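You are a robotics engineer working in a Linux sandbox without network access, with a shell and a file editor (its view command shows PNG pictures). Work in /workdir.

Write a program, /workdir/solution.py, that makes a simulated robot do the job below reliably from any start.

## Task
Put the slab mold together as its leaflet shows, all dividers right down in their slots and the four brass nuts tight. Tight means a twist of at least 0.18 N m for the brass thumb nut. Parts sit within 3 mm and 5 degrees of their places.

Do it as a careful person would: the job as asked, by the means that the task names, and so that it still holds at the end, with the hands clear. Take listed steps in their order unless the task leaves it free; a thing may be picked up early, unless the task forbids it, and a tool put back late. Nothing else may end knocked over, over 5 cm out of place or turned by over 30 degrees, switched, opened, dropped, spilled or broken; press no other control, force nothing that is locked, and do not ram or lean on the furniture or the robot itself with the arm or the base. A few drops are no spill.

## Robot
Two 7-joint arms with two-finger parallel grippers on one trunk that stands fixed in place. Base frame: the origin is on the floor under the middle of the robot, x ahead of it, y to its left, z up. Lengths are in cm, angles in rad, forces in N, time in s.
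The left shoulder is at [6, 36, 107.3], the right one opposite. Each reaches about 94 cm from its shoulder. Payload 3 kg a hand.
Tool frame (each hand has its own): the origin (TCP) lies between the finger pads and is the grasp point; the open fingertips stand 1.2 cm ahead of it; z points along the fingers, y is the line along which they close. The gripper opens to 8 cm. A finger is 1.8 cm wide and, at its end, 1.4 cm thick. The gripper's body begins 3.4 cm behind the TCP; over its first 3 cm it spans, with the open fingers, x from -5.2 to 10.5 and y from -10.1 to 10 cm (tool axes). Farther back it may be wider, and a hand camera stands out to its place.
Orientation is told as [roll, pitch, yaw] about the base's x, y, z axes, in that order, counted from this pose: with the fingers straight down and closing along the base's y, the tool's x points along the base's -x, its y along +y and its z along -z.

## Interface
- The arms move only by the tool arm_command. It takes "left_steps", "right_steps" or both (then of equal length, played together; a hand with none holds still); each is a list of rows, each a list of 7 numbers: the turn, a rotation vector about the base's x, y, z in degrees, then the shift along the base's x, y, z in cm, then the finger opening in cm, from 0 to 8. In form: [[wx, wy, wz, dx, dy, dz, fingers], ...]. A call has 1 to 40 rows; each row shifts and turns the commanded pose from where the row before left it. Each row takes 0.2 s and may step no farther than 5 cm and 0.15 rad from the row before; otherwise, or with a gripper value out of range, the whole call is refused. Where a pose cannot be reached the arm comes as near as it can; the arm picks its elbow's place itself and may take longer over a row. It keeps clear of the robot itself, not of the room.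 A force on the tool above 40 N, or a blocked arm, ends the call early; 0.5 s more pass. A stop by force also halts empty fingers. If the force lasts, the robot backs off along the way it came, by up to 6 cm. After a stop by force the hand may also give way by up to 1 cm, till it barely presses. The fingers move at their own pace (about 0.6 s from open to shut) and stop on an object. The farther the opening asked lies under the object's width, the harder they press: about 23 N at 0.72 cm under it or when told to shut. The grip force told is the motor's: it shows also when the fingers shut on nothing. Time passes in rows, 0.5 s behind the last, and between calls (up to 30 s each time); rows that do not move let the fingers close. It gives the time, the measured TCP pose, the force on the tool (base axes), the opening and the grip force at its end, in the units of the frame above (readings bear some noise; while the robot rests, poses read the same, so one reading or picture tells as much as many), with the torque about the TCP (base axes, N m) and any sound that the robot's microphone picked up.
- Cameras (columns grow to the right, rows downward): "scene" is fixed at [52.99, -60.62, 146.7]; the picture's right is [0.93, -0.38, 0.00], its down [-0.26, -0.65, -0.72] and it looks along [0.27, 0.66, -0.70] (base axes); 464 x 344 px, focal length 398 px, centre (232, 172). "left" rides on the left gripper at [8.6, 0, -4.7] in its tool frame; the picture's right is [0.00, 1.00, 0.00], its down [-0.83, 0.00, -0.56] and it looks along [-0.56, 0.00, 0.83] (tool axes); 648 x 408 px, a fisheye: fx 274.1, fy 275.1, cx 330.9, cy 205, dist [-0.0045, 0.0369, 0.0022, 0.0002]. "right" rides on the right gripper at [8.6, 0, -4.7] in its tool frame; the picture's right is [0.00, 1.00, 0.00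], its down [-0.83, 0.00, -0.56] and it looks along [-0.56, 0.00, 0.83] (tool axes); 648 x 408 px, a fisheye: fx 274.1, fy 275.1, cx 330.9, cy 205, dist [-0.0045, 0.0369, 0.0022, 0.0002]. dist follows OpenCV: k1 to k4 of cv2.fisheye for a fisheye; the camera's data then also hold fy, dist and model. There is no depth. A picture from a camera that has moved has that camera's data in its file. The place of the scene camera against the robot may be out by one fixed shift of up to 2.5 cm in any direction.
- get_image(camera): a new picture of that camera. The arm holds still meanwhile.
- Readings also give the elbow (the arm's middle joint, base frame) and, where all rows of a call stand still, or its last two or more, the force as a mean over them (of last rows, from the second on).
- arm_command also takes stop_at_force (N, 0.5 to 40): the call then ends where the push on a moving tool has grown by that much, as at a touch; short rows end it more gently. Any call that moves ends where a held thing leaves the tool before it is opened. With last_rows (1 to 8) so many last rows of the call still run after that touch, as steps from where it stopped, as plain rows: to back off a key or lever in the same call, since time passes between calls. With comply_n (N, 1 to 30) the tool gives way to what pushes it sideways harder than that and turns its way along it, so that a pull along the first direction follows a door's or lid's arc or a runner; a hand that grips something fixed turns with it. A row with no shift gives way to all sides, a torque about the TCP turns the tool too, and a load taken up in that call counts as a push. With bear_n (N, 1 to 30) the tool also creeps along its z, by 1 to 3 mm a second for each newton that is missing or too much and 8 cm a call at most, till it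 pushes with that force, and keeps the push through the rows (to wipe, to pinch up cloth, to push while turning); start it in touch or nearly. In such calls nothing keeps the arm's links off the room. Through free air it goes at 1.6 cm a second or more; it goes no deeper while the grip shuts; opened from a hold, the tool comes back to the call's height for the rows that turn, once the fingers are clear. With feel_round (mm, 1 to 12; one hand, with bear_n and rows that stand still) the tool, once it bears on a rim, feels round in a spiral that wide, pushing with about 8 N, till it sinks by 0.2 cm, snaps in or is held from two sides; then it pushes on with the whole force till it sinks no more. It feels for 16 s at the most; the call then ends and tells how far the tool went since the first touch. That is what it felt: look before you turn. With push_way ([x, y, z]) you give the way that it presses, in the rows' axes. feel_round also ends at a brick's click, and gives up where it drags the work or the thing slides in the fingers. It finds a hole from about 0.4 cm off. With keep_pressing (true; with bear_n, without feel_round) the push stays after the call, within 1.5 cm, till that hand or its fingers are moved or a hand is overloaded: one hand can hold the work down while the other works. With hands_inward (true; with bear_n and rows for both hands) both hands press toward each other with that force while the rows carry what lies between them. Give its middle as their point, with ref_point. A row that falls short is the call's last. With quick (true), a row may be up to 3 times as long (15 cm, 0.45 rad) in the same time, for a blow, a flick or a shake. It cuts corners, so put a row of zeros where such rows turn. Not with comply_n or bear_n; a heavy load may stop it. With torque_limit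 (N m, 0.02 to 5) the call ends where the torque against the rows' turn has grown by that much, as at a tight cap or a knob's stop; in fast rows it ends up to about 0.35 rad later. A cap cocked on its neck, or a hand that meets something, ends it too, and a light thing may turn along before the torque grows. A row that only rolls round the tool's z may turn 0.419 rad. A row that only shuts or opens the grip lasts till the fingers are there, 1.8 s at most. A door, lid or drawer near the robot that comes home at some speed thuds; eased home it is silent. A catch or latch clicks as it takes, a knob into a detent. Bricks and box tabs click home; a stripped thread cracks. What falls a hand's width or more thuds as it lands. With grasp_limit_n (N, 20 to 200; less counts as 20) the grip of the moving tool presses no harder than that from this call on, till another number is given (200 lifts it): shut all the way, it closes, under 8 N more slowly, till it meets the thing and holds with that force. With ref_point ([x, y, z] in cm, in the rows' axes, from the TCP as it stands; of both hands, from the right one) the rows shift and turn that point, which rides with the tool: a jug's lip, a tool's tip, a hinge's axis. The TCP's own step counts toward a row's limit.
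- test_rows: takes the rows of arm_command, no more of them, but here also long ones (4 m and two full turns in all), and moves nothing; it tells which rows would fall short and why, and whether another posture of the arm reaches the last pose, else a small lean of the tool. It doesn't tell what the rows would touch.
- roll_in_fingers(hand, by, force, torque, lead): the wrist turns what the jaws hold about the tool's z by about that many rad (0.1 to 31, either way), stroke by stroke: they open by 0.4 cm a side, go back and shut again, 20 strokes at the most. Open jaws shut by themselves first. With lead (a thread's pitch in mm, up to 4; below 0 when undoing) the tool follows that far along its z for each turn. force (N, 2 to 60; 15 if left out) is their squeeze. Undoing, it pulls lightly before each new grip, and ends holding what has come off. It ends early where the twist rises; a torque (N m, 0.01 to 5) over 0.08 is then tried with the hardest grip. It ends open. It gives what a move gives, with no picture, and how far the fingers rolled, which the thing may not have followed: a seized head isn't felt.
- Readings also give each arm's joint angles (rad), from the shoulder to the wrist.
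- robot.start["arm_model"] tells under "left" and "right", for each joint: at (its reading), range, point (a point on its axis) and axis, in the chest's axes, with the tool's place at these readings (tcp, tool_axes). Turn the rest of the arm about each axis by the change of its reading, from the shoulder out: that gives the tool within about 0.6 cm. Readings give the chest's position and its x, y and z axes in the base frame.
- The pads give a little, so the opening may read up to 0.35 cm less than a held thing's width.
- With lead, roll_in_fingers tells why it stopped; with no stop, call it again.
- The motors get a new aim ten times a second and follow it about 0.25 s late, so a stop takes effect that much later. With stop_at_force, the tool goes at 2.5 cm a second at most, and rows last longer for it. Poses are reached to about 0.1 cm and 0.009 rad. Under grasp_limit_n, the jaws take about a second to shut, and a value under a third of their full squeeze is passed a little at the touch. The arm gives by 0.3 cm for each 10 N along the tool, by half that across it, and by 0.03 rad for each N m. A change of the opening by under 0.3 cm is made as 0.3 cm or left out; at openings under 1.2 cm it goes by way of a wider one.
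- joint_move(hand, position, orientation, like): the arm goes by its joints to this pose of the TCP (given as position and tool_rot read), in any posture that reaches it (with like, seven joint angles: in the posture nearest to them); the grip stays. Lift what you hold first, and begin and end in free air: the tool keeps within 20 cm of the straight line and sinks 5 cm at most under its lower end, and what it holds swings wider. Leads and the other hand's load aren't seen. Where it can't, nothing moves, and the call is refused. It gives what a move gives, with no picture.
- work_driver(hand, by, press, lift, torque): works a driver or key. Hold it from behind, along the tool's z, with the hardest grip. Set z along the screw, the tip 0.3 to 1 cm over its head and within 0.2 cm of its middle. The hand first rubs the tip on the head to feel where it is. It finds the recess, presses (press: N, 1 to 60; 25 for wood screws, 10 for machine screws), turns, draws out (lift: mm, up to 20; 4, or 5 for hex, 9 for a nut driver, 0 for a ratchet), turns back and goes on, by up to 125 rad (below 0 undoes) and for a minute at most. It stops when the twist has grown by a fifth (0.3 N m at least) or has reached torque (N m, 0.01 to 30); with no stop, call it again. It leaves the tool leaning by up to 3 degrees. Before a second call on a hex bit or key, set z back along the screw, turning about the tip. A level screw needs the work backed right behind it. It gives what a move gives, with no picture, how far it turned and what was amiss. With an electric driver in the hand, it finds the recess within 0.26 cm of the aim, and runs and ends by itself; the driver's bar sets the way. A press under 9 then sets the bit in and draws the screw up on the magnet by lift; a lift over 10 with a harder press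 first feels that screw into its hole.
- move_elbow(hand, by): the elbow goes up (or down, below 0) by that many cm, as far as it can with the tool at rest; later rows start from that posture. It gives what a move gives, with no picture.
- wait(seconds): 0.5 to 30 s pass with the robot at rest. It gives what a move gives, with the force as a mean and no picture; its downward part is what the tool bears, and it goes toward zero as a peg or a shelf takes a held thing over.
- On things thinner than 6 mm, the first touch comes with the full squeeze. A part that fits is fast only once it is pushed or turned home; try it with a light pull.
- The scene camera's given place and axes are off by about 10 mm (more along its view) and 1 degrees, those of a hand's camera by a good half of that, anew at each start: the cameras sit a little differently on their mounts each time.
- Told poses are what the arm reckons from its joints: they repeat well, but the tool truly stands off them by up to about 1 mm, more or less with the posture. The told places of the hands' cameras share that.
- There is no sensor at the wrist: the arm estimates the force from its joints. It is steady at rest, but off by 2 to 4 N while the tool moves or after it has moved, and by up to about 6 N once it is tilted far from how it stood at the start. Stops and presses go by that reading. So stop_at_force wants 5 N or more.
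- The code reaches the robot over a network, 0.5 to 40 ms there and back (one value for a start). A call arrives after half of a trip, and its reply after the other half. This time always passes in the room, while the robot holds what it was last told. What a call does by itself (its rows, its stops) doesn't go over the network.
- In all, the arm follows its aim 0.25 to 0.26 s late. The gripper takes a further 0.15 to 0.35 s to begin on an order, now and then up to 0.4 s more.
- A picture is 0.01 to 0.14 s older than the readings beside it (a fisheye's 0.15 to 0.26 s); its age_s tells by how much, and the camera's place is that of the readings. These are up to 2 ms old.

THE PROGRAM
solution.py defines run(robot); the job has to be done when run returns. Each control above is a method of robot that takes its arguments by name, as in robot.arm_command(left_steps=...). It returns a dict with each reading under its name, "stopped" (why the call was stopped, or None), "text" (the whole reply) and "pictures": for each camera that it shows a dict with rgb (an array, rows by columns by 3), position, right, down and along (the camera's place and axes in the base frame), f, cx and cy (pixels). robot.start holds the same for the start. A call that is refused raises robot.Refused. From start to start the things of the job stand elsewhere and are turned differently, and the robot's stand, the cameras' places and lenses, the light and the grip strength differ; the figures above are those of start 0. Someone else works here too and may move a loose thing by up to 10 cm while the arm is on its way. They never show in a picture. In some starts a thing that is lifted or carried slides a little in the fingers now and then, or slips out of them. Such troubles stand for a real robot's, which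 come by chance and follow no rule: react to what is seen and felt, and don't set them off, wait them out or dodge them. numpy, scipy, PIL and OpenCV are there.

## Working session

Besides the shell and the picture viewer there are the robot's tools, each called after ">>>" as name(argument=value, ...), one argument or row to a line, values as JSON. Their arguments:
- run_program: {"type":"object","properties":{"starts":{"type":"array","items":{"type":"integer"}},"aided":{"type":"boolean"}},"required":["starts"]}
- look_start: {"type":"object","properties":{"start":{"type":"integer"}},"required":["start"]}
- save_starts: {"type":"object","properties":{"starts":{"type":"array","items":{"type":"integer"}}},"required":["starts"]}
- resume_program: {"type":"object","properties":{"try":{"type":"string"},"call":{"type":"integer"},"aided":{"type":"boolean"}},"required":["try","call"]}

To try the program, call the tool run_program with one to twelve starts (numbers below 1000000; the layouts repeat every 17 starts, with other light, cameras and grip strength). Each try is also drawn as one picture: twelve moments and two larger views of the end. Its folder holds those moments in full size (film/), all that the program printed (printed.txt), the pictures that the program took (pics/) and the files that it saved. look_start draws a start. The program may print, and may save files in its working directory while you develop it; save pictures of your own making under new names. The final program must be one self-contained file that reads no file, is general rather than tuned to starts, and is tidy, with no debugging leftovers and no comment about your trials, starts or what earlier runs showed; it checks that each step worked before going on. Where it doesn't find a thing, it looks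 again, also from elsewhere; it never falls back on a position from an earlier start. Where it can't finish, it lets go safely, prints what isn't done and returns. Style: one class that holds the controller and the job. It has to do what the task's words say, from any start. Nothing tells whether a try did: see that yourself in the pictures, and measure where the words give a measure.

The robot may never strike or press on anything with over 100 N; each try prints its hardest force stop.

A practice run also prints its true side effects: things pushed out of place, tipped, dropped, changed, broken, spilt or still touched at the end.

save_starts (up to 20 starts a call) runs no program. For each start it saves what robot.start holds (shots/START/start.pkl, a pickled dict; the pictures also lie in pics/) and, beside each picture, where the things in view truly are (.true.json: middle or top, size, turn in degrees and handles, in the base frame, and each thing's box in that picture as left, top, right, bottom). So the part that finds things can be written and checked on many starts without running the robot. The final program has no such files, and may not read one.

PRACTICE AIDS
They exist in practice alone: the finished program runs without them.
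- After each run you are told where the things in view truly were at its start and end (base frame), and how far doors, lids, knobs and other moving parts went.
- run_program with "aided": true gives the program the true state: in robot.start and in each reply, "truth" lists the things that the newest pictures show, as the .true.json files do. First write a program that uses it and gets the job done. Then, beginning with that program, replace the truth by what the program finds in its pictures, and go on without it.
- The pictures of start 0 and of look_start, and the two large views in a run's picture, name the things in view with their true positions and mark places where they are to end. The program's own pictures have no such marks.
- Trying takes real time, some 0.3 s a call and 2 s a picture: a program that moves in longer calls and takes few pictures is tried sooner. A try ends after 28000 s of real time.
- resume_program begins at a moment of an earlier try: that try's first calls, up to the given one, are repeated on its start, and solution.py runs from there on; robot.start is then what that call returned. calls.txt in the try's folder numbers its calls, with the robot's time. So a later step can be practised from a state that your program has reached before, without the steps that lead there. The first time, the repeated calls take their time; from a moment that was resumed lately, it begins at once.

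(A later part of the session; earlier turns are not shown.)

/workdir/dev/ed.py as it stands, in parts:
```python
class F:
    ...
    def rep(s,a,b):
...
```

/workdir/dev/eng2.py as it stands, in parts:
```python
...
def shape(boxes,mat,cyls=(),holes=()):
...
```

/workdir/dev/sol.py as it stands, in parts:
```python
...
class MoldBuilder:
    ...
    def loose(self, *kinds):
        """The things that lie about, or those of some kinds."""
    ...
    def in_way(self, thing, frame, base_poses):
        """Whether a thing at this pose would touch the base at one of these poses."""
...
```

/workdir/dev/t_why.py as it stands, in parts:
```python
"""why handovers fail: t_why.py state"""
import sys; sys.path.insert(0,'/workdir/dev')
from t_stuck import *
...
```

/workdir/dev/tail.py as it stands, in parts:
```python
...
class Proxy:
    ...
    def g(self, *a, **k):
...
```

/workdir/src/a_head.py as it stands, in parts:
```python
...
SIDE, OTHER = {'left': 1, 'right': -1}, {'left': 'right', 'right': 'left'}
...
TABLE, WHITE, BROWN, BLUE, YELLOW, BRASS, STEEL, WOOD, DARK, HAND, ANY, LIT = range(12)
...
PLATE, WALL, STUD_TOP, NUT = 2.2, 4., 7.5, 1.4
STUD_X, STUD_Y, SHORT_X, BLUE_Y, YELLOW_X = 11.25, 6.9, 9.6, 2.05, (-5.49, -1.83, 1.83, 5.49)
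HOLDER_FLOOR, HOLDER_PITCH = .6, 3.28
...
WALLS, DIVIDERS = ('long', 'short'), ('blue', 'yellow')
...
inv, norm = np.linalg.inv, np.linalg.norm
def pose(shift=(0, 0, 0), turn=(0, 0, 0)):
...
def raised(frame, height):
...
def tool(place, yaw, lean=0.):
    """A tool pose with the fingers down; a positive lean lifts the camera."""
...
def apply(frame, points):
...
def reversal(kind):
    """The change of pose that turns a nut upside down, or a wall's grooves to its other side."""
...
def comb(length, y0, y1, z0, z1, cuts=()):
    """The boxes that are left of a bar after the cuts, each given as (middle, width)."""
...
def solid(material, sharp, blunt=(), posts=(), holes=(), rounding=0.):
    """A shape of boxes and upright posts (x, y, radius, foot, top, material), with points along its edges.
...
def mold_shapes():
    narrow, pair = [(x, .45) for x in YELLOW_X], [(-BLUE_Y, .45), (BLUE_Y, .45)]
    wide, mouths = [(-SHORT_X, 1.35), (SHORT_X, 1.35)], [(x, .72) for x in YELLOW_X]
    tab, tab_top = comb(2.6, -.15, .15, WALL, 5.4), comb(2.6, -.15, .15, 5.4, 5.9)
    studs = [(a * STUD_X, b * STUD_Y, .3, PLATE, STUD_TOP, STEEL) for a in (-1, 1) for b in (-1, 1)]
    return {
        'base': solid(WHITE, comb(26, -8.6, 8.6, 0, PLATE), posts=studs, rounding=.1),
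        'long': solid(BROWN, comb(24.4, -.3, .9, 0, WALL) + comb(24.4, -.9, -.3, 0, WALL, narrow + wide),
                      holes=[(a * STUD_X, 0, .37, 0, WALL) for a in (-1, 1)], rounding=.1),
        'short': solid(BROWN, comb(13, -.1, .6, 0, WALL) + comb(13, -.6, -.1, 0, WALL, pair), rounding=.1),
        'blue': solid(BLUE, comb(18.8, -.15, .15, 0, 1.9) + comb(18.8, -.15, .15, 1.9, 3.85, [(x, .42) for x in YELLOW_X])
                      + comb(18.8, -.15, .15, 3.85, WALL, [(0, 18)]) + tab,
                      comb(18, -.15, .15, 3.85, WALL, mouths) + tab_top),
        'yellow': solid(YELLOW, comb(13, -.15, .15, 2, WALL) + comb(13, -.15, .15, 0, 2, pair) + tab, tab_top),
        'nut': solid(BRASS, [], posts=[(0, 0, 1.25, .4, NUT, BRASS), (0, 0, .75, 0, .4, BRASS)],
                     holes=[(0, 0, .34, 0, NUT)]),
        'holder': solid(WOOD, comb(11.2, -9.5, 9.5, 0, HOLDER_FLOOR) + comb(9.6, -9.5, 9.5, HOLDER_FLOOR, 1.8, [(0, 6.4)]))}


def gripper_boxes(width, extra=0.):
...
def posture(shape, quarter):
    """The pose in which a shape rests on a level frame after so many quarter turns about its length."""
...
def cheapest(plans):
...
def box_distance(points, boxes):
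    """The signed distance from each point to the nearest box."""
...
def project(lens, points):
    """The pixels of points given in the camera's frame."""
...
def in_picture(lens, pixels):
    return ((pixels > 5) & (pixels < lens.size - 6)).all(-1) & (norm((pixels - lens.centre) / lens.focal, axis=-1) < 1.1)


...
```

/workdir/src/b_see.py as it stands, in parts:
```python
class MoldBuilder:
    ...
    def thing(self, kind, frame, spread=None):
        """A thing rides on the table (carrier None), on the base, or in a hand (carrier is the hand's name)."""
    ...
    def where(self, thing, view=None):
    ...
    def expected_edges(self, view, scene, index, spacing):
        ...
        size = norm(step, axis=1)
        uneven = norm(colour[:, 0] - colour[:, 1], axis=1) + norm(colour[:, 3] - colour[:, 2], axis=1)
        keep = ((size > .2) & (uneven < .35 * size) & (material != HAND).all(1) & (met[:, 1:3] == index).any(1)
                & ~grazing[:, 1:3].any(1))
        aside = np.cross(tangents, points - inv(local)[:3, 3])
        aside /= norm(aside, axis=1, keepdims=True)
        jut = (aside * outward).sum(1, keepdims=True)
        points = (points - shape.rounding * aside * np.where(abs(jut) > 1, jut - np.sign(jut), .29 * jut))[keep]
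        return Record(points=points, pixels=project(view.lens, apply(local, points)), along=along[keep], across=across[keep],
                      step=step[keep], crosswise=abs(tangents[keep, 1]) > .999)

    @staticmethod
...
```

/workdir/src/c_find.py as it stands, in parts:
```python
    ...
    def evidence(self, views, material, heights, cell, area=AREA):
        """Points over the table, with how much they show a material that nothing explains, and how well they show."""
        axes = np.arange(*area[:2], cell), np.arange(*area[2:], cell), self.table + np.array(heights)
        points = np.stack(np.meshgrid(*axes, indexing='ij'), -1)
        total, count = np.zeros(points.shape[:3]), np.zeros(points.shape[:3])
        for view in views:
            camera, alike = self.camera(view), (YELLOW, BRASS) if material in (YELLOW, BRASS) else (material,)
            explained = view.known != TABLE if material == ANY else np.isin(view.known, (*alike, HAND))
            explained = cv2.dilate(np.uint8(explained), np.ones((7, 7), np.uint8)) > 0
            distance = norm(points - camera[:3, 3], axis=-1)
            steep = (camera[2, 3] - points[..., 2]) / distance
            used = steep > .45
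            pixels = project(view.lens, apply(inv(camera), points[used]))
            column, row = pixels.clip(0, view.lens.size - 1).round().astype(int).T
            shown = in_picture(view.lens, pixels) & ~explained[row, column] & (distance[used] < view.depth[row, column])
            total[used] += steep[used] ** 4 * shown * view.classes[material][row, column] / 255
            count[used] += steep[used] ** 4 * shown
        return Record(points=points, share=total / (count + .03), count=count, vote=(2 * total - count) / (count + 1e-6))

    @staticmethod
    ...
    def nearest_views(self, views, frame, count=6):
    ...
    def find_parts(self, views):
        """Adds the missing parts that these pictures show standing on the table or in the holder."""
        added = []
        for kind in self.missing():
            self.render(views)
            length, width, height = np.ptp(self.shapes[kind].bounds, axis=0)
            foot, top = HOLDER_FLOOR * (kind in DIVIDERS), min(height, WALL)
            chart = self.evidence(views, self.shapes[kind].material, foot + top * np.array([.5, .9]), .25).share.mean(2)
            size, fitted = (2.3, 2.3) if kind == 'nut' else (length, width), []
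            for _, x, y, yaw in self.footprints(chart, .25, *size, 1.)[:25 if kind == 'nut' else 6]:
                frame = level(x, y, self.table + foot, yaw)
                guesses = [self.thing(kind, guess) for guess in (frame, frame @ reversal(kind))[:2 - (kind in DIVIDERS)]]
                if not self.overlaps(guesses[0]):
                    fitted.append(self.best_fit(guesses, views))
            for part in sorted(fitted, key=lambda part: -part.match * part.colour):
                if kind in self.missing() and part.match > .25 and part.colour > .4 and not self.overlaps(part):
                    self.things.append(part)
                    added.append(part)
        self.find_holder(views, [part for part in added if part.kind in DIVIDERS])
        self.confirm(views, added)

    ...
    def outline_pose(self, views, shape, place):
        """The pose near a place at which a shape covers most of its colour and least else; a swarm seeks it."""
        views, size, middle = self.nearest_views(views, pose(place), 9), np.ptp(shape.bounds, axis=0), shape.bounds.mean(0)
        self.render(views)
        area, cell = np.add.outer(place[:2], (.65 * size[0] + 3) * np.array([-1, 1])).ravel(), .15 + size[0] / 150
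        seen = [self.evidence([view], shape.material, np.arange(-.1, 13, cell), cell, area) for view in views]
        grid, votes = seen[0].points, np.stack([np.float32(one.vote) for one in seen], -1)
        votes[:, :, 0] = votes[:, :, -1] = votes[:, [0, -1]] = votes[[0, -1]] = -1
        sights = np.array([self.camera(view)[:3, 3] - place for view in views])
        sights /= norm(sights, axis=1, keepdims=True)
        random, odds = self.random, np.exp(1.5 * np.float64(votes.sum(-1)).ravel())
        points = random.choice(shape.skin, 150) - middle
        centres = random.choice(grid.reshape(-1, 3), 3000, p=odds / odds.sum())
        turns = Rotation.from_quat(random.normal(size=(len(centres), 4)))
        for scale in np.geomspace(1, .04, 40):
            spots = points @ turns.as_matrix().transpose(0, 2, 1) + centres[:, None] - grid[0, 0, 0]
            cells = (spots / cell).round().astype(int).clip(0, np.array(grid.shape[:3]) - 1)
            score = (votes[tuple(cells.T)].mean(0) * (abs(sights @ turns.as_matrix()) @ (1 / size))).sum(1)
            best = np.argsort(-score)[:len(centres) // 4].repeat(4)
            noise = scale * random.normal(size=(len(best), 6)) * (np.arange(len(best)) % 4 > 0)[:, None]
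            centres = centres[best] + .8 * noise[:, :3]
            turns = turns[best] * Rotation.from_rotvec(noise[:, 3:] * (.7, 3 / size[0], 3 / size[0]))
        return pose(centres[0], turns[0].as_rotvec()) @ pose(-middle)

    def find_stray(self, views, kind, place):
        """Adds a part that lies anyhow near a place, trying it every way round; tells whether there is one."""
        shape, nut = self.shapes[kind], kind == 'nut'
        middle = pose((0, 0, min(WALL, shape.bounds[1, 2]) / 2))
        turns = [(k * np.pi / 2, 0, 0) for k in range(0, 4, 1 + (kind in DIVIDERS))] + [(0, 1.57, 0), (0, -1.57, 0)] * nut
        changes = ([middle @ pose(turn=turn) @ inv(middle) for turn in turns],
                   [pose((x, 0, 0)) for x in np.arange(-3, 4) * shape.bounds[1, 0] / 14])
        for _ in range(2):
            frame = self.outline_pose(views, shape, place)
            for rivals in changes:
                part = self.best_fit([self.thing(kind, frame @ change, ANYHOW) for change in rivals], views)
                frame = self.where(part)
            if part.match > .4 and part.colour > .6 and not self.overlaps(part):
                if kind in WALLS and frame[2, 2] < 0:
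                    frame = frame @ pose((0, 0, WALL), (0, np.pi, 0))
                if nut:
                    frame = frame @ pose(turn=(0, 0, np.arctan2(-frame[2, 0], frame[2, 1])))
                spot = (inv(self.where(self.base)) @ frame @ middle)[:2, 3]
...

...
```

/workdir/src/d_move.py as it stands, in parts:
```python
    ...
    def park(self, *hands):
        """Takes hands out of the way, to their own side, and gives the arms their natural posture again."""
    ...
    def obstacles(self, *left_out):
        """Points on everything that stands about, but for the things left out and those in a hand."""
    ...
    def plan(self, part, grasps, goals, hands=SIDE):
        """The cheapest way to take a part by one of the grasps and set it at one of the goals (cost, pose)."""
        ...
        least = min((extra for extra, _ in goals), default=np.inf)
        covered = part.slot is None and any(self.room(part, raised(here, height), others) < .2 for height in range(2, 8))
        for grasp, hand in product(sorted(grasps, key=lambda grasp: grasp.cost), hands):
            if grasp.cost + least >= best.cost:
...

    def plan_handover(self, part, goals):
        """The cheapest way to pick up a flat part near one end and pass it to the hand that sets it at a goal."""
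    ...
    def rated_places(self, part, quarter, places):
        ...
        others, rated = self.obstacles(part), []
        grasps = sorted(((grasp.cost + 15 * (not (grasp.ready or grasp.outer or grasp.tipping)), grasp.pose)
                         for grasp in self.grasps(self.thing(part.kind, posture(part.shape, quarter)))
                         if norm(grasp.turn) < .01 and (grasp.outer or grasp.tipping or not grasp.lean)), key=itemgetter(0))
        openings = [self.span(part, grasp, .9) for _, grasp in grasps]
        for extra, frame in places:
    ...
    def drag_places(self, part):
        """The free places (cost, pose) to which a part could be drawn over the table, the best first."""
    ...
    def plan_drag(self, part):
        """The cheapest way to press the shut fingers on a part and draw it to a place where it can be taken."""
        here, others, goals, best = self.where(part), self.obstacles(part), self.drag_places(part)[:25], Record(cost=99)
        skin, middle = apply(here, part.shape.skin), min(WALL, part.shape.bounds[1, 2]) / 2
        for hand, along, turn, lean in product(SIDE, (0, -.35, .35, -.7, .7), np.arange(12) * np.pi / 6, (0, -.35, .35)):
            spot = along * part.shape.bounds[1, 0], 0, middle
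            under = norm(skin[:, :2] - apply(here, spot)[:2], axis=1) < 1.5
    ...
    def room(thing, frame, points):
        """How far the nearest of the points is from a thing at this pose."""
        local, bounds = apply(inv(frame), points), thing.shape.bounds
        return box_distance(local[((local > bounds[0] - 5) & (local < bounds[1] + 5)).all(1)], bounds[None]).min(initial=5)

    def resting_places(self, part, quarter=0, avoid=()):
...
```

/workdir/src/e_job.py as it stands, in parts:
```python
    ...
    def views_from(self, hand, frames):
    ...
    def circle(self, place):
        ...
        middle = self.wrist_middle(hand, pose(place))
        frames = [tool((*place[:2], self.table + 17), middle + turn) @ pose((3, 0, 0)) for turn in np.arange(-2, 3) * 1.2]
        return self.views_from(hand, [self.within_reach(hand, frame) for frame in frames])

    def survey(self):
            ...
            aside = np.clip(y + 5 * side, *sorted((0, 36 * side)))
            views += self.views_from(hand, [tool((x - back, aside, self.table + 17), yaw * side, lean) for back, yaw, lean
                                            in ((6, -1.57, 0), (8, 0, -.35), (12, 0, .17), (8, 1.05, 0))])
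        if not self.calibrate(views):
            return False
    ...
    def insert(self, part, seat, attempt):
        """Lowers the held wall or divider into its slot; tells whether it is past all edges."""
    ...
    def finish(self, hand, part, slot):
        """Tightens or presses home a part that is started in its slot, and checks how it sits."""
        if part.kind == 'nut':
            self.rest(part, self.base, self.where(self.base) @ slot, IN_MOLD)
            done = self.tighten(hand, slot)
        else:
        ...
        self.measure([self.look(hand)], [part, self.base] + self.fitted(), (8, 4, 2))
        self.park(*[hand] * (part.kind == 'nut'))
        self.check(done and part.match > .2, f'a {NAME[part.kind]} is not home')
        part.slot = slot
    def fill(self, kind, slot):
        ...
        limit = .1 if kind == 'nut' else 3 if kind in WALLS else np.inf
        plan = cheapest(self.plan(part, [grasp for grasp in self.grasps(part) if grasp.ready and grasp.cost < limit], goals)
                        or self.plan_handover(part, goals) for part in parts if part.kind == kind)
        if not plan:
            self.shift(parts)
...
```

```bash
cd /workdir && cat > /tmp/e1.py <<'EOF'
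import sys; sys.path.insert(0,'/workdir/dev')
from ed import F
with F('src/a_head.py') as f:
    f.rep("""        'blue': solid(BLUE, comb(18.8, -.15, .15, 0, 1.9) + comb(18.8, -.15, .15, 1.9, 3.85, [(x, .42) for x in YELLOW_X])
""","""        'blue': solid(BLUE, comb(18.8, -.15, .15, 0, 1.9) + comb(18.8, -.15, .15, 1.9, 3.85, notches)
""")
    f.rep("""        'holder': solid(WOOD, comb(11.2, -9.5, 9.5, 0, HOLDER_FLOOR) + comb(9.6, -9.5, 9.5, HOLDER_FLOOR, 1.8, [(0, 6.4)]))}
""","""        'holder': solid(WOOD, comb(11.2, -9.5, 9.5, 0, HOLDER_FLOOR)
                        + comb(9.6, -9.5, 9.5, HOLDER_FLOOR, 1.8, [(0, 6.4)]))}
""")
    f.rep("""    narrow, pair = [(x, .45) for x in YELLOW_X], [(-BLUE_Y, .45), (BLUE_Y, .45)]
    wide, mouths = [(-SHORT_X, 1.35), (SHORT_X, 1.35)], [(x, .72) for x in YELLOW_X]
""","""    narrow, notches, mouths = ([(x, width) for x in YELLOW_X] for width in (.45, .42, .72))
    wide, pair = [(-SHORT_X, 1.35), (SHORT_X, 1.35)], [(-BLUE_Y, .45), (BLUE_Y, .45)]
""")
    f.rep("""    return ((pixels > 5) & (pixels < lens.size - 6)).all(-1) & (norm((pixels - lens.centre) / lens.focal, axis=-1) < 1.1)
""","""    central = norm((pixels - lens.centre) / lens.focal, axis=-1) < 1.1
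    return central & ((pixels > 5) & (pixels < lens.size - 6)).all(-1)
""")
with F('src/b_see.py') as f:
    f.rep("""        return Record(points=points, pixels=project(view.lens, apply(local, points)), along=along[keep], across=across[keep],
                      step=step[keep], crosswise=abs(tangents[keep, 1]) > .999)
""","""        return Record(points=points, pixels=project(view.lens, apply(local, points)), along=along[keep],
                      across=across[keep], step=step[keep], crosswise=abs(tangents[keep, 1]) > .999)
""")
with F('src/c_find.py') as f:
    f.rep("""        return Record(points=points, share=total / (count + .03), count=count, vote=(2 * total - count) / (count + 1e-6))
""","""        return Record(points=points, count=count, share=total / (count + .03),
                      vote=(2 * total - count) / (count + 1e-6))
""")
    f.rep("""                guesses = [self.thing(kind, guess) for guess in (frame, frame @ reversal(kind))[:2 - (kind in DIVIDERS)]]
""","""                frames = [frame] if kind in DIVIDERS else [frame, frame @ reversal(kind)]
                guesses = [self.thing(kind, guess) for guess in frames]
""")
    f.rep("""        views, size, middle = self.nearest_views(views, pose(place), 9), np.ptp(shape.bounds, axis=0), shape.bounds.mean(0)
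""","""        views = self.nearest_views(views, pose(place), 9)
        size, middle = np.ptp(shape.bounds, axis=0), shape.bounds.mean(0)
""")
    f.rep("""        turns = [(k * np.pi / 2, 0, 0) for k in range(0, 4, 1 + (kind in DIVIDERS))] + [(0, 1.57, 0), (0, -1.57, 0)] * nut
""","""        turns = [(k * np.pi / 2, 0, 0) for k in range(0, 4, 2 if kind in DIVIDERS else 1)]
        turns += [(0, np.pi / 2, 0), (0, -np.pi / 2, 0)] if nut else []
""")
with F('src/d_move.py') as f:
    f.rep("""        covered = part.slot is None and any(self.room(part, raised(here, height), others) < .2 for height in range(2, 8))
""","""        covered = part.slot is None and any(self.room(part, raised(here, lift), others) < .2 for lift in range(2, 8))
""")
    f.rep("""        grasps = sorted(((grasp.cost + 15 * (not (grasp.ready or grasp.outer or grasp.tipping)), grasp.pose)
                         for grasp in self.grasps(self.thing(part.kind, posture(part.shape, quarter)))
                         if norm(grasp.turn) < .01 and (grasp.outer or grasp.tipping or not grasp.lean)), key=itemgetter(0))
""","""        grasps = [grasp for grasp in self.grasps(self.thing(part.kind, posture(part.shape, quarter)))
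                  if norm(grasp.turn) < .01 and (grasp.outer or grasp.tipping or not grasp.lean)]
        grasps = sorted(((grasp.cost + (0 if grasp.ready or grasp.outer or grasp.tipping else 15), grasp.pose)
                         for grasp in grasps), key=itemgetter(0))
""")
    f.rep("""        here, others, goals, best = self.where(part), self.obstacles(part), self.drag_places(part)[:25], Record(cost=99)
        skin, middle = apply(here, part.shape.skin), min(WALL, part.shape.bounds[1, 2]) / 2
        for hand, along, turn, lean in product(SIDE, (0, -.35, .35, -.7, .7), np.arange(12) * np.pi / 6, (0, -.35, .35)):
""","""        here, others, goals = self.where(part), self.obstacles(part), self.drag_places(part)[:25]
        skin, middle, best = apply(here, part.shape.skin), min(WALL, part.shape.bounds[1, 2]) / 2, Record(cost=99)
        spots, turns, leans = (0, -.35, .35, -.7, .7), np.arange(12) * np.pi / 6, (0, -.35, .35)
        for hand, along, turn, lean in product(SIDE, spots, turns, leans):
""")
    f.rep("""        return box_distance(local[((local > bounds[0] - 5) & (local < bounds[1] + 5)).all(1)], bounds[None]).min(initial=5)
""","""        near = ((local > bounds[0] - 5) & (local < bounds[1] + 5)).all(1)
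        return box_distance(local[near], bounds[None]).min(initial=5)
""")
with F('src/e_job.py') as f:
    f.rep("""        frames = [tool((*place[:2], self.table + 17), middle + turn) @ pose((3, 0, 0)) for turn in np.arange(-2, 3) * 1.2]
""","""        frames = [tool((*place[:2], self.table + 17), middle + 1.2 * k) @ pose((3, 0, 0)) for k in range(-2, 3)]
""")
    f.rep("""            views += self.views_from(hand, [tool((x - back, aside, self.table + 17), yaw * side, lean) for back, yaw, lean
                                            in ((6, -1.57, 0), (8, 0, -.35), (12, 0, .17), (8, 1.05, 0))])
""","""            frames = [tool((x - back, aside, self.table + 17), yaw * side, lean)
                      for back, yaw, lean in ((6, -1.57, 0), (8, 0, -.35), (12, 0, .17), (8, 1.05, 0))]
            views += self.views_from(hand, frames)
""")
with F('src/e_job.py') as f:
    f.rep("""        plan = cheapest(self.plan(part, [grasp for grasp in self.grasps(part) if grasp.ready and grasp.cost < limit], goals)
                        or self.plan_handover(part, goals) for part in parts if part.kind == kind)
""","""        plan = cheapest(self.plan(part, [g for g in self.grasps(part) if g.ready and g.cost < limit], goals)
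                        or self.plan_handover(part, goals) for part in parts if part.kind == kind)
""")
    f.rep("""        self.park(*[hand] * (part.kind == 'nut'))
""","""        if part.kind == 'nut':
            self.park(hand)
""")
EOF
python /tmp/e1.py; awk 'length>120{print FILENAME":"FNR": "$0}' src/*.py
```

```text
src/e_job.py:430:         return [thing for thing in self.loose() if thing.carrier is None and self.in_way(thing, self.where(thing), lane)]
```

```bash
cd /workdir && cat > /tmp/e1.py <<'EOF'
import sys; sys.path.insert(0,'/workdir/dev')
from ed import F
with F('src/e_job.py') as f:
    f.rep("""        return [thing for thing in self.loose() if thing.carrier is None and self.in_way(thing, self.where(thing), lane)]
""","""        return [thing for thing in self.loose() if not thing.carrier and self.in_way(thing, self.where(thing), lane)]
""")
EOF
python /tmp/e1.py; cp -r src src_v5; python dev/build.py real=6600 && python -m pyflakes dev/sol.py 2>&1 | head
```

```text
python3.13: No module named pyflakes
```

>>> run_program(
  starts=[63,64,65,66,67,68,69,70,71,72,73,74],
)

```text
start 63: the program ran to its end; ended at 2603 s after 1159 calls; force stops 0; side effects: none; picture: runs/022_start63/film.png
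truly, at the start (base frame, cm): long mold wall middle [76.9, 25.4, 76.0], turned -2.0 degrees; short mold wall middle [58.2, 16.3, 76.0], turned -89.0 degrees; long divider middle [70.5, -11.2, 77.5], turned 0.0 degrees; long mold wall middle [81.0, 30.3, 76.0], turned 0.0 degrees; short mold wall middle [64.1, 8.8, 76.0], turned -62.0 degrees; long divider middle [70.5, -14.5, 77.5], turned 0.0 degrees; cross divider middle [70.5, -17.8, 77.5], turned 0.0 degrees; cross divider middle [70.5, -21.1, 77.5], turned 0.0 degrees; cross divider middle [70.5, -24.4, 77.5], turned 0.0 degrees; cross divider middle [70.5, -27.7, 77.5], turned 0.0 degrees; brass thumb nut middle [65.4, 35.0, 74.7], turned -111.0 degrees; brass thumb nut middle [82.1, 41.0, 74.7], turned -25.0 degrees; brass thumb nut middle [77.2, 34.8, 74.7], turned -25.0 degrees; brass thumb nut middle [92.6, 37.3, 74.7], turned 74.0 degrees; purple soap wedge middle [65.1, 45.8, 76.2], turned -179.0 degrees; red soap peony middle [73.9, 47.9, 76.1], turned 50.0 degrees
truly, at the end (base frame, cm): long mold wall middle [87.0, 6.7, 78.2], turned -90.0 degrees; short mold wall middle [80.1, -2.9, 78.2], turned 180.0 degrees; long divider middle [82.1, 6.7, 79.1], turned 90.0 degrees; long mold wall middle [73.2, 6.7, 78.2], turned 90.0 degrees; short mold wall middle [80.2, 16.3, 78.2], turned 0.0 degrees; long divider middle [78.0, 6.7, 79.1], turned 90.0 degrees; cross divider middle [80.1, 1.2, 79.1], turned 0.0 degrees; cross divider middle [80.1, 4.9, 79.1], turned 0.0 degrees; cross divider middle [80.1, 8.6, 79.1], turned 0.0 degrees; cross divider middle [80.2, 12.2, 79.1], turned 0.0 degrees; brass thumb nut middle [73.2, 17.9, 80.9], turned -165.0 degrees; brass thumb nut middle [87.0, 17.8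, 80.9], turned -92.0 degrees; brass thumb nut middle [73.2, -4.5, 80.9], turned -78.0 degrees; brass thumb nut middle [87.0, -4.6, 80.9], turned 19.0 degrees; purple soap wedge middle [65.1, 45.8, 76.2], turned -179.0 degrees; purple soap wedge middle [64.7, 53.3, 76.2], turned 3.0 degrees
ALL DONE real 2979

start 64: the program ran to its end; ended at 2471 s after 1532 calls; force stops 0; side effects: none; picture: runs/022_start64/film.png
truly, at the start (base frame, cm): long mold wall middle [72.6, 25.5, 76.0], turned -173.0 degrees; short mold wall middle [63.6, -15.9, 76.0], turned -73.0 degrees; long divider middle [81.3, -11.8, 77.5], turned 13.0 degrees; long mold wall middle [85.6, 31.7, 76.0], turned 3.0 degrees; short mold wall middle [63.5, 17.1, 76.0], turned 149.0 degrees; long divider middle [82.0, -15.0, 77.5], turned 13.0 degrees; cross divider middle [82.7, -18.2, 77.5], turned 13.0 degrees; cross divider middle [83.5, -21.4, 77.5], turned 13.0 degrees; cross divider middle [84.2, -24.7, 77.5], turned 13.0 degrees; cross divider middle [84.9, -27.9, 77.5], turned 13.0 degrees; brass thumb nut middle [64.7, 32.3, 74.7], turned 127.0 degrees; brass thumb nut middle [64.5, 38.9, 74.7], turned -25.0 degrees; brass thumb nut middle [81.8, 38.2, 74.7], turned -93.0 degrees; brass thumb nut middle [91.8, 38.1, 74.7], turned -27.0 degrees; purple soap wedge middle [65.1, 45.8, 76.2], turned -179.0 degrees; purple soap wedge middle [64.7, 53.3, 76.2], turned 3.0 degrees
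truly, at the end (base frame, cm): long mold wall middle [73.2, 6.9, 78.2], turned -90.0 degrees; short mold wall middle [66.3, -2.7, 78.2], turned -180.0 degrees; long mold wall middle [59.4, 6.9, 78.2], turned 90.0 degrees; short mold wall middle [66.2, 16.5, 78.2], turned 0.0 degrees; long divider middle [68.3, 6.9, 79.1], turned 90.0 degrees; cross divider middle [66.2, 1.4, 79.1], turned 0.0 degrees; cross divider middle [66.2, 5.1, 79.1], turned 0.0 degrees; cross divider middle [66.2, 8.7, 79.1], turned 0.0 degrees; cross divider middle [66.8, -15.9, 74.1], turned 90.0 degrees; brass thumb nut middle [64.7, 32.3, 74.7], turned 127.0 degrees; brass thumb nut middle [64.5, 38.9, 74.7], turned -25.0 degrees; brass thumb nut middle [81.8, 38.2, 74.7], turned -93.0 degrees; brass thumb nut middle [91.8, 38.1, 74.7], turned -27.0 degrees; divider holder middle [83.2, -20.3, 74.9], turned -77.0 degrees; slab mold base middle [66.3, 6.8, 77.7], turned -90.0 degrees; purple soap wedge middle [65.1, 45.8, 76.2], turned -179.0 degrees
cross divider 4 RuntimeError('a cross divider is not where it was') real 2531

start 65: the program ran to its end; ended at 3005 s after 1749 calls; force stops 0; side effects: none; picture: runs/022_start65/film.png
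truly, at the start (base frame, cm): long mold wall middle [78.3, 25.3, 76.0], turned 1.0 degrees; short mold wall middle [65.5, -20.4, 76.0], turned 110.0 degrees; long divider middle [83.3, -11.3, 77.5], turned 4.0 degrees; long mold wall middle [82.5, 29.3, 76.0], turned -1.0 degrees; short mold wall middle [63.3, 13.3, 76.0], turned 145.0 degrees; long divider middle [83.6, -14.6, 77.5], turned 4.0 degrees; cross divider middle [83.8, -17.9, 77.5], turned 4.0 degrees; cross divider middle [84.1, -21.2, 77.5], turned 4.0 degrees; cross divider middle [84.3, -24.5, 77.5], turned 4.0 degrees; cross divider middle [84.6, -27.8, 77.5], turned 4.0 degrees; brass thumb nut middle [65.0, 36.6, 74.7], turned 86.0 degrees; brass thumb nut middle [71.1, 35.1, 74.7], turned 44.0 degrees; brass thumb nut middle [79.3, 35.4, 74.7], turned -21.0 degrees; brass thumb nut middle [91.2, 36.0, 74.7], turned 175.0 degrees; purple soap wedge middle [65.1, 45.8, 76.2], turned -179.0 degrees; purple soap wedge middle [64.7, 53.3, 76.2], turned 3.0 degrees
truly, at the end (base frame, cm): long mold wall middle [58.9, 7.0, 78.2], turned 91.0 degrees; short mold wall middle [66.1, -2.5, 78.2], turned 180.0 degrees; long divider middle [67.0, -18.0, 74.1], turned 90.0 degrees; long mold wall middle [72.8, 7.1, 78.2], turned -89.0 degrees; short mold wall middle [65.9, 16.7, 78.2], turned 0.0 degrees; cross divider middle [81.8, -11.9, 77.5], turned 20.0 degrees; cross divider middle [83.0, -14.7, 77.5], turned 20.0 degrees; cross divider middle [84.7, -17.6, 77.5], turned 20.0 degrees; cross divider middle [85.0, -20.9, 77.5], turned 20.0 degrees; brass thumb nut middle [65.0, 36.6, 74.7], turned 86.0 degrees; brass thumb nut middle [71.1, 35.1, 74.7], turned 44.0 degrees; brass thumb nut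 middle [79.3, 35.4, 74.7], turned -21.0 degrees; brass thumb nut middle [91.2, 36.0, 74.7], turned 175.0 degrees; divider holder middle [82.0, -13.3, 74.9], turned -70.0 degrees; slab mold base middle [65.8, 7.1, 77.7], turned -89.0 degrees; purple soap wedge middle [65.1, 45.8, 76.2], turned -179.0 degrees
long divider 2 RuntimeError('a long divider did not come along') real 3094

start 66: the program ran to its end; ended at 2989 s after 1467 calls; force stops 0; side effects: none; picture: runs/022_start66/film.png
truly, at the start (base frame, cm): long mold wall middle [81.7, 24.9, 76.0], turned -5.0 degrees; short mold wall middle [63.7, -3.8, 76.0], turned -101.0 degrees; long divider middle [80.0, -13.2, 77.5], turned -3.0 degrees; long mold wall middle [77.3, 31.5, 76.0], turned 4.0 degrees; short mold wall middle [64.6, 12.6, 76.0], turned -124.0 degrees; long divider middle [79.9, -16.5, 77.5], turned -3.0 degrees; cross divider middle [79.7, -19.8, 77.5], turned -3.0 degrees; cross divider middle [79.5, -23.1, 77.5], turned -3.0 degrees; cross divider middle [79.4, -26.4, 77.5], turned -3.0 degrees; cross divider middle [79.2, -29.7, 77.5], turned -3.0 degrees; brass thumb nut middle [64.4, 37.8, 74.7], turned -128.0 degrees; brass thumb nut middle [64.0, 25.0, 74.7], turned 115.0 degrees; brass thumb nut middle [78.1, 40.9, 74.7], turned 67.0 degrees; brass thumb nut middle [88.4, 39.3, 74.7], turned 112.0 degrees; purple soap wedge middle [65.1, 45.8, 76.2], turned -179.0 degrees; purple soap wedge middle [64.7, 53.3, 76.2], turned 3.0 degrees
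truly, at the end (base frame, cm): long mold wall middle [87.1, 6.7, 78.2], turned -90.0 degrees; short mold wall middle [80.0, -2.8, 78.2], turned 180.0 degrees; long divider middle [82.1, 6.7, 79.1], turned 90.0 degrees; long mold wall middle [73.2, 6.8, 78.2], turned 90.0 degrees; short mold wall middle [80.1, 16.3, 78.2], turned -1.0 degrees; long divider middle [78.0, 6.8, 79.1], turned 90.0 degrees; cross divider middle [80.0, 1.3, 79.1], turned 0.0 degrees; cross divider middle [80.0, 4.9, 79.1], turned -1.0 degrees; cross divider middle [80.1, 8.6, 79.1], turned -1.0 degrees; cross divider middle [80.1, 12.2, 79.1], turned -1.0 degrees; brass thumb nut middle [73.2, -4.4, 80.9], turned 171.0 degrees; brass thumb nut middle [73.3, 18.0, 80.9], turned 104.0 degrees; brass thumb nut middle [87.1, 18.0, 80.9], turned 7.0 degrees; brass thumb nut middle [87.0, -4.4, 80.9], turned 16.0 degrees; purple soap wedge middle [65.1, 45.8, 76.2], turned -179.0 degrees; flower drying board middle [77.2, 54.5, 74.9], turned -90.0 degrees
ALL DONE real 3679

start 67: the program ran to its end; ended at 2177 s after 986 calls; force stops 0; side effects: none; picture: runs/022_start67/film.png
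truly, at the start (base frame, cm): long mold wall middle [80.8, 24.6, 76.0], turned 10.0 degrees; short mold wall middle [65.4, -12.4, 76.0], turned 102.0 degrees; long divider middle [79.7, -11.8, 77.5], turned 4.0 degrees; long mold wall middle [81.0, 30.3, 76.0], turned 0.0 degrees; short mold wall middle [62.6, 4.6, 76.0], turned 97.0 degrees; long divider middle [79.9, -15.1, 77.5], turned 4.0 degrees; cross divider middle [80.2, -18.4, 77.5], turned 4.0 degrees; cross divider middle [80.4, -21.7, 77.5], turned 4.0 degrees; cross divider middle [80.7, -25.0, 77.5], turned 4.0 degrees; cross divider middle [80.9, -28.3, 77.5], turned 4.0 degrees; brass thumb nut middle [62.1, 24.0, 74.7], turned -145.0 degrees; brass thumb nut middle [73.8, 38.2, 74.7], turned -82.0 degrees; brass thumb nut middle [83.8, 41.1, 74.7], turned 67.0 degrees; brass thumb nut middle [78.8, 35.2, 74.7], turned -12.0 degrees; purple soap wedge middle [65.1, 45.8, 76.2], turned -179.0 degrees; divider holder middle [80.3, -20.1, 74.9], turned -86.0 degrees
truly, at the end (base frame, cm): long mold wall middle [73.1, 6.9, 78.2], turned 90.0 degrees; short mold wall middle [79.9, -2.7, 78.2], turned 180.0 degrees; long divider middle [82.0, 6.9, 79.1], turned 90.0 degrees; long mold wall middle [87.0, 6.9, 78.2], turned -90.0 degrees; short mold wall middle [80.1, 16.5, 78.2], turned 0.0 degrees; long divider middle [77.9, 6.9, 79.1], turned 90.0 degrees; cross divider middle [80.0, 5.1, 79.1], turned 0.0 degrees; cross divider middle [80.0, 8.7, 79.1], turned 0.0 degrees; cross divider middle [80.0, 12.4, 79.1], turned 0.0 degrees; cross divider middle [80.0, 1.4, 79.1], turned 0.0 degrees; brass thumb nut middle [87.0, 18.0, 80.9], turned -161.0 degrees; brass thumb nut middle [73.1, -4.3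, 80.9], turned -133.0 degrees; brass thumb nut middle [86.9, -4.4, 80.9], turned 14.0 degrees; brass thumb nut middle [73.2, 18.1, 80.9], turned -68.0 degrees; purple soap wedge middle [65.1, 45.8, 76.2], turned -179.0 degrees; purple soap wedge middle [64.7, 53.3, 76.2], turned 3.0 degrees
ALL DONE real 2543

start 68: the program ran to its end; ended at 3867 s after 2277 calls; force stops 0; side effects: slab long1 is still touched; picture: runs/022_start68/film.png
truly, at the start (base frame, cm): long mold wall middle [83.0, 24.2, 76.0], turned 3.0 degrees; short mold wall middle [63.7, -2.0, 76.0], turned 125.0 degrees; long divider middle [71.7, -11.4, 77.5], turned -3.0 degrees; long mold wall middle [81.7, 28.8, 76.0], turned -2.0 degrees; short mold wall middle [63.9, 18.6, 76.0], turned -67.0 degrees; long divider middle [71.5, -14.7, 77.5], turned -3.0 degrees; cross divider middle [71.3, -18.0, 77.5], turned -3.0 degrees; cross divider middle [71.1, -21.3, 77.5], turned -3.0 degrees; cross divider middle [70.9, -24.6, 77.5], turned -3.0 degrees; cross divider middle [70.7, -27.9, 77.5], turned -3.0 degrees; brass thumb nut middle [72.2, 40.0, 74.7], turned 162.0 degrees; brass thumb nut middle [65.7, 29.4, 74.7], turned 2.0 degrees; brass thumb nut middle [77.1, 35.8, 74.7], turned -150.0 degrees; brass thumb nut middle [85.8, 33.8, 74.7], turned 105.0 degrees; purple soap wedge middle [65.1, 45.8, 76.2], turned -179.0 degrees; divider holder middle [71.2, -19.6, 74.9], turned -93.0 degrees
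truly, at the end (base frame, cm): long mold wall middle [73.4, 6.9, 78.2], turned -90.0 degrees; short mold wall middle [66.7, -2.8, 78.2], turned 180.0 degrees; long divider middle [64.6, 6.8, 79.1], turned 90.0 degrees; long mold wall middle [59.5, 6.9, 78.2], turned 90.0 degrees; short mold wall middle [66.7, 16.5, 78.2], turned 0.0 degrees; long divider middle [79.7, -11.1, 87.0], turned -162.0 degrees; cross divider middle [71.3, -17.8, 77.5], turned -4.0 degrees; cross divider middle [71.1, -21.1, 77.5], turned -4.0 degrees; cross divider middle [70.9, -24.3, 77.5], turned -4.0 degrees; cross divider middle [70.7, -27.6, 77.5], turned -4.0 degrees; brass thumb nut middle [72.2, 40.0, 74.7], turned 162.0 degrees; brass thumb nut middle [65.7, 29.4, 74.7], turned 2.0 degrees; brass thumb nut middle [85.8, 33.8, 74.7], turned 105.0 degrees; divider holder middle [71.2, -19.4, 74.9], turned -94.0 degrees; purple soap wedge middle [65.1, 45.8, 76.2], turned -179.0 degrees; purple soap wedge middle [64.7, 53.3, 76.2], turned 3.0 degrees
long divider 2 RuntimeError('a long divider is not to be found') real 4420

start 69: the program ran to its end; ended at 2538 s after 1207 calls; force stops 0; side effects: none; picture: runs/022_start69/film.png
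truly, at the start (base frame, cm): long mold wall middle [82.5, 34.9, 76.0], turned 6.0 degrees; short mold wall middle [68.3, 9.8, 76.0], turned -82.0 degrees; long divider middle [73.3, -2.0, 77.5], turned -5.0 degrees; long mold wall middle [81.0, 40.3, 76.0], turned 0.0 degrees; short mold wall middle [64.3, 23.2, 76.0], turned 129.0 degrees; long divider middle [73.1, -5.3, 77.5], turned -5.0 degrees; cross divider middle [72.8, -8.6, 77.5], turned -5.0 degrees; cross divider middle [72.5, -11.9, 77.5], turned -5.0 degrees; cross divider middle [72.2, -15.2, 77.5], turned -5.0 degrees; cross divider middle [72.0, -18.5, 77.5], turned -5.0 degrees; brass thumb nut middle [61.4, 43.0, 74.7], turned -162.0 degrees; brass thumb nut middle [67.6, 46.6, 74.7], turned 176.0 degrees; brass thumb nut middle [76.3, 46.7, 74.7], turned 12.0 degrees; brass thumb nut middle [88.0, 50.7, 74.7], turned 25.0 degrees; divider holder middle [72.7, -10.2, 74.9], turned -95.0 degrees; purple soap wedge middle [65.1, 55.8, 76.2], turned -179.0 degrees
truly, at the end (base frame, cm): long mold wall middle [73.1, 16.8, 78.2], turned 90.0 degrees; short mold wall middle [80.2, 26.3, 78.2], turned -1.0 degrees; long divider middle [78.1, 16.8, 79.1], turned -91.0 degrees; long mold wall middle [87.1, 16.7, 78.2], turned -90.0 degrees; short mold wall middle [80.1, 7.1, 78.2], turned 179.0 degrees; long divider middle [82.2, 16.7, 79.1], turned -91.0 degrees; cross divider middle [80.1, 11.3, 79.1], turned 179.0 degrees; cross divider middle [80.1, 14.9, 79.1], turned 180.0 degrees; cross divider middle [80.1, 18.5, 79.1], turned -1.0 degrees; cross divider middle [80.2, 22.2, 79.1], turned -1.0 degrees; brass thumb nut middle [73.3, 28.0, 80.9], turned 139.0 degrees; brass thumb nut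 middle [87.1, 27.9, 80.9], turned 124.0 degrees; brass thumb nut middle [73.1, 5.6, 80.9], turned -43.0 degrees; brass thumb nut middle [86.9, 5.5, 80.9], turned -42.0 degrees; purple soap wedge middle [65.1, 55.8, 76.2], turned -179.0 degrees; red soap peony middle [73.9, 57.9, 76.1], turned 50.0 degrees
ALL DONE real 2961

start 70: the program ran to its end; ended at 3469 s after 1317 calls; force stops 0; side effects: none; picture: runs/022_start70/film.png
truly, at the start (base frame, cm): long mold wall middle [80.1, 26.6, 76.0], turned 0.0 degrees; short mold wall middle [63.6, -6.6, 76.0], turned 64.0 degrees; long divider middle [78.0, -9.9, 77.5], turned 3.0 degrees; long mold wall middle [81.8, 30.3, 76.0], turned 0.0 degrees; short mold wall middle [63.0, 17.9, 76.0], turned 68.0 degrees; long divider middle [78.2, -13.2, 77.5], turned 3.0 degrees; cross divider middle [78.4, -16.5, 77.5], turned 3.0 degrees; cross divider middle [78.6, -19.8, 77.5], turned 3.0 degrees; cross divider middle [78.8, -23.1, 77.5], turned 3.0 degrees; cross divider middle [79.0, -26.4, 77.5], turned 3.0 degrees; brass thumb nut middle [66.3, 38.8, 74.7], turned 113.0 degrees; brass thumb nut middle [62.0, 33.9, 74.7], turned 78.0 degrees; brass thumb nut middle [84.1, 41.6, 74.7], turned -68.0 degrees; brass thumb nut middle [92.6, 39.2, 74.7], turned 148.0 degrees; purple soap wedge middle [65.1, 45.8, 76.2], turned -179.0 degrees; divider holder middle [78.5, -18.1, 74.9], turned -87.0 degrees
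truly, at the end (base frame, cm): long mold wall middle [86.9, 6.7, 78.2], turned -90.0 degrees; short mold wall middle [80.1, 16.3, 78.2], turned 0.0 degrees; long divider middle [77.9, 6.7, 79.1], turned 89.0 degrees; long mold wall middle [73.0, 6.7, 78.2], turned 90.0 degrees; short mold wall middle [79.8, -2.9, 78.2], turned 180.0 degrees; long divider middle [82.0, 6.7, 79.1], turned 89.0 degrees; cross divider middle [79.9, 1.2, 79.1], turned 0.0 degrees; cross divider middle [79.9, 4.9, 79.1], turned 0.0 degrees; cross divider middle [80.0, 8.6, 79.1], turned 0.0 degrees; cross divider middle [80.1, 12.2, 79.1], turned 0.0 degrees; brass thumb nut middle [72.9, -4.5, 80.9], turned 69.0 degrees; brass thumb nut middle [73.1, 17.9, 80.9], turned 75.0 degrees; brass thumb nut middle [86.9, 17.8, 80.9], turned -167.0 degrees; brass thumb nut middle [86.7, -4.6, 80.9], turned 98.0 degrees; purple soap wedge middle [65.1, 45.8, 76.2], turned -179.0 degrees; flower drying board middle [77.2, 54.5, 74.9], turned -90.0 degrees
ALL DONE real 4065

start 71: the program ran to its end; ended at 4085 s after 1799 calls; force stops 0; side effects: none; picture: runs/022_start71/film.png
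truly, at the start (base frame, cm): long mold wall middle [70.4, 23.8, 76.0], turned -180.0 degrees; short mold wall middle [66.5, 0.9, 76.0], turned -86.0 degrees; long divider middle [80.1, -11.2, 77.5], turned 9.0 degrees; long mold wall middle [75.6, 30.4, 76.0], turned 8.0 degrees; short mold wall middle [67.6, -14.7, 76.0], turned -93.0 degrees; long divider middle [80.6, -14.5, 77.5], turned 9.0 degrees; cross divider middle [81.1, -17.8, 77.5], turned 9.0 degrees; cross divider middle [81.6, -21.0, 77.5], turned 9.0 degrees; cross divider middle [82.1, -24.3, 77.5], turned 9.0 degrees; cross divider middle [82.6, -27.6, 77.5], turned 9.0 degrees; brass thumb nut middle [59.5, 33.9, 74.7], turned 15.0 degrees; brass thumb nut middle [73.4, 38.4, 74.7], turned 10.0 degrees; brass thumb nut middle [84.0, 41.0, 74.7], turned -169.0 degrees; brass thumb nut middle [92.4, 26.0, 74.7], turned 174.0 degrees; divider holder middle [81.3, -19.4, 74.9], turned -81.0 degrees; purple soap wedge middle [65.1, 45.8, 76.2], turned -179.0 degrees
truly, at the end (base frame, cm): long mold wall middle [87.0, 7.0, 78.2], turned -89.0 degrees; short mold wall middle [80.2, -2.7, 78.2], turned -179.0 degrees; long divider middle [82.1, 6.9, 79.1], turned 91.0 degrees; long mold wall middle [73.1, 6.8, 78.2], turned 91.0 degrees; short mold wall middle [79.9, 16.5, 78.2], turned 1.0 degrees; long divider middle [78.0, 6.9, 79.1], turned 91.0 degrees; cross divider middle [80.1, 1.4, 79.1], turned 1.0 degrees; cross divider middle [80.1, 5.0, 79.1], turned 1.0 degrees; cross divider middle [80.0, 8.7, 79.1], turned 1.0 degrees; cross divider middle [80.0, 12.4, 79.1], turned 1.0 degrees; brass thumb nut middle [73.0, 18.0, 80.9], turned -38.0 degrees; brass thumb nut middle [73.2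, -4.4, 80.9], turned -44.0 degrees; brass thumb nut middle [86.8, 18.1, 80.9], turned 85.0 degrees; brass thumb nut middle [87.0, -4.3, 80.9], turned 116.0 degrees; purple soap wedge middle [65.1, 45.8, 76.2], turned -179.0 degrees; purple soap wedge middle [64.7, 53.3, 76.2], turned 3.0 degrees
ALL DONE real 4477

start 72: the program ran to its end; ended at 2304 s after 1133 calls; force stops 0; side effects: none; picture: runs/022_start72/film.png
truly, at the start (base frame, cm): long mold wall middle [78.3, 24.2, 76.0], turned 4.0 degrees; short mold wall middle [65.5, 5.4, 76.0], turned -113.0 degrees; long divider middle [78.3, -12.7, 77.5], turned 0.0 degrees; long mold wall middle [84.4, 29.6, 76.0], turned -2.0 degrees; short mold wall middle [59.2, 19.6, 76.0], turned 85.0 degrees; long divider middle [78.3, -16.0, 77.5], turned 0.0 degrees; cross divider middle [78.4, -19.3, 77.5], turned 0.0 degrees; cross divider middle [78.4, -22.6, 77.5], turned 0.0 degrees; cross divider middle [78.4, -25.9, 77.5], turned 0.0 degrees; cross divider middle [78.4, -29.2, 77.5], turned 0.0 degrees; brass thumb nut middle [69.6, 35.2, 74.7], turned -112.0 degrees; brass thumb nut middle [64.1, 35.5, 74.7], turned 170.0 degrees; brass thumb nut middle [83.0, 38.0, 74.7], turned -151.0 degrees; brass thumb nut middle [92.4, 36.8, 74.7], turned -104.0 degrees; purple soap wedge middle [65.1, 45.8, 76.2], turned -179.0 degrees; divider holder middle [78.4, -21.0, 74.9], turned -90.0 degrees
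truly, at the end (base frame, cm): long mold wall middle [73.2, 6.8, 78.2], turned 90.0 degrees; short mold wall middle [80.3, 16.3, 78.2], turned 0.0 degrees; long divider middle [78.2, 6.7, 79.1], turned 90.0 degrees; long mold wall middle [87.1, 6.6, 78.2], turned -91.0 degrees; short mold wall middle [80.2, -2.9, 78.2], turned 179.0 degrees; long divider middle [82.3, 6.7, 79.1], turned 90.0 degrees; cross divider middle [80.2, 1.3, 79.1], turned -1.0 degrees; cross divider middle [80.2, 4.9, 79.1], turned -1.0 degrees; cross divider middle [80.2, 8.6, 79.1], turned -1.0 degrees; cross divider middle [80.3, 12.2, 79.1], turned -1.0 degrees; brass thumb nut middle [73.1, -4.5, 80.9], turned 142.0 degrees; brass thumb nut middle [73.4, 17.9, 80.9], turned 113.0 degrees; brass thumb nut middle [87.2, 17.8, 80.9], turned 107.0 degrees; brass thumb nut middle [86.9, -4.6, 80.9], turned -74.0 degrees; flower drying board middle [77.2, 54.5, 74.9], turned -90.0 degrees; divider holder middle [78.4, -21.4, 74.9], turned -89.0 degrees
ALL DONE real 2649

start 73: the program ran to its end; ended at 2163 s after 987 calls; force stops 0; side effects: none; picture: runs/022_start73/film.png
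truly, at the start (base frame, cm): long mold wall middle [79.4, 23.2, 76.0], turned -4.0 degrees; short mold wall middle [65.6, -2.3, 76.0], turned 84.0 degrees; long divider middle [71.4, -12.3, 77.5], turned 4.0 degrees; long mold wall middle [78.1, 29.6, 76.0], turned -3.0 degrees; short mold wall middle [63.3, 13.6, 76.0], turned 58.0 degrees; long divider middle [71.6, -15.6, 77.5], turned 4.0 degrees; cross divider middle [71.9, -18.9, 77.5], turned 4.0 degrees; cross divider middle [72.1, -22.1, 77.5], turned 4.0 degrees; cross divider middle [72.3, -25.4, 77.5], turned 4.0 degrees; cross divider middle [72.5, -28.7, 77.5], turned 4.0 degrees; brass thumb nut middle [62.2, 33.9, 74.7], turned -159.0 degrees; brass thumb nut middle [74.0, 36.6, 74.7], turned 130.0 degrees; brass thumb nut middle [68.3, 36.1, 74.7], turned 111.0 degrees; brass thumb nut middle [93.6, 32.0, 74.7], turned 82.0 degrees; divider holder middle [72.0, -20.5, 74.9], turned -86.0 degrees; purple soap wedge middle [65.1, 45.8, 76.2], turned -179.0 degrees
truly, at the end (base frame, cm): long mold wall middle [73.1, 6.7, 78.2], turned 90.0 degrees; short mold wall middle [80.0, -2.9, 78.2], turned 180.0 degrees; long divider middle [82.1, 6.7, 79.1], turned 90.0 degrees; long mold wall middle [87.0, 6.7, 78.2], turned -90.0 degrees; short mold wall middle [80.1, 16.3, 78.2], turned 0.0 degrees; long divider middle [78.0, 6.7, 79.1], turned 90.0 degrees; cross divider middle [80.0, 1.2, 79.1], turned 0.0 degrees; cross divider middle [80.0, 4.9, 79.1], turned 0.0 degrees; cross divider middle [80.1, 8.5, 79.1], turned 0.0 degrees; cross divider middle [80.1, 12.2, 79.1], turned 0.0 degrees; brass thumb nut middle [73.1, -4.5, 80.9], turned 141.0 degrees; brass thumb nut middle [86.9, 17.8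, 80.9], turned 75.0 degrees; brass thumb nut middle [73.1, 17.9, 80.9], turned 55.0 degrees; brass thumb nut middle [86.9, -4.6, 80.9], turned 21.0 degrees; purple soap wedge middle [65.1, 45.8, 76.2], turned -179.0 degrees; red soap peony middle [73.9, 47.9, 76.1], turned 50.0 degrees
ALL DONE real 2520

start 74: the program did not end by itself; ended at 1601 s after 982 calls; force stops 0; side effects: slab long0 is still touched; picture: runs/022_start74/film.png
truly, at the start (base frame, cm): long mold wall middle [88.7, 23.4, 76.0], turned 2.0 degrees; short mold wall middle [60.5, -7.7, 76.0], turned -83.0 degrees; long divider middle [74.7, -11.7, 77.5], turned -15.0 degrees; long mold wall middle [87.7, 29.1, 76.0], turned -1.0 degrees; short mold wall middle [63.0, 10.9, 76.0], turned 96.0 degrees; long divider middle [73.9, -14.9, 77.5], turned -15.0 degrees; cross divider middle [73.0, -18.1, 77.5], turned -15.0 degrees; cross divider middle [72.2, -21.3, 77.5], turned -15.0 degrees; cross divider middle [71.4, -24.5, 77.5], turned -15.0 degrees; cross divider middle [70.6, -27.7, 77.5], turned -15.0 degrees; brass thumb nut middle [61.2, 38.0, 74.7], turned -29.0 degrees; brass thumb nut middle [72.7, 23.7, 74.7], turned -176.0 degrees; brass thumb nut middle [74.6, 39.7, 74.7], turned 70.0 degrees; brass thumb nut middle [71.8, 31.9, 74.7], turned 73.0 degrees; divider holder middle [72.6, -19.7, 74.9], turned -105.0 degrees; purple soap wedge middle [65.1, 45.8, 76.2], turned -179.0 degrees
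truly, at the end (base frame, cm): long mold wall middle [73.3, 6.8, 78.2], turned -90.0 degrees; short mold wall middle [66.3, 16.5, 78.2], turned -1.0 degrees; long divider middle [79.3, -8.6, 87.2], turned -159.0 degrees; long mold wall middle [59.4, 6.9, 78.2], turned 89.0 degrees; short mold wall middle [66.4, -2.7, 78.2], turned 179.0 degrees; long divider middle [64.3, 7.0, 79.1], turned 90.0 degrees; cross divider middle [73.1, -17.6, 77.6], turned -15.0 degrees; cross divider middle [72.3, -20.9, 77.5], turned -15.0 degrees; cross divider middle [71.4, -24.0, 77.5], turned -15.0 degrees; cross divider middle [70.5, -27.2, 77.5], turned -15.0 degrees; brass thumb nut middle [61.2, 38.0, 74.7], turned -29.0 degrees; brass thumb nut middle [72.7, 23.7, 74.7], turned -176.0 degrees; brass thumb nut middle [74.6, 39.7, 74.7], turned 70.0 degrees; brass thumb nut middle [71.8, 31.9, 74.7], turned 73.0 degrees; divider holder middle [72.7, -19.3, 74.9], turned -105.0 degrees; purple soap wedge middle [65.1, 45.8, 76.2], turned -179.0 degrees
```

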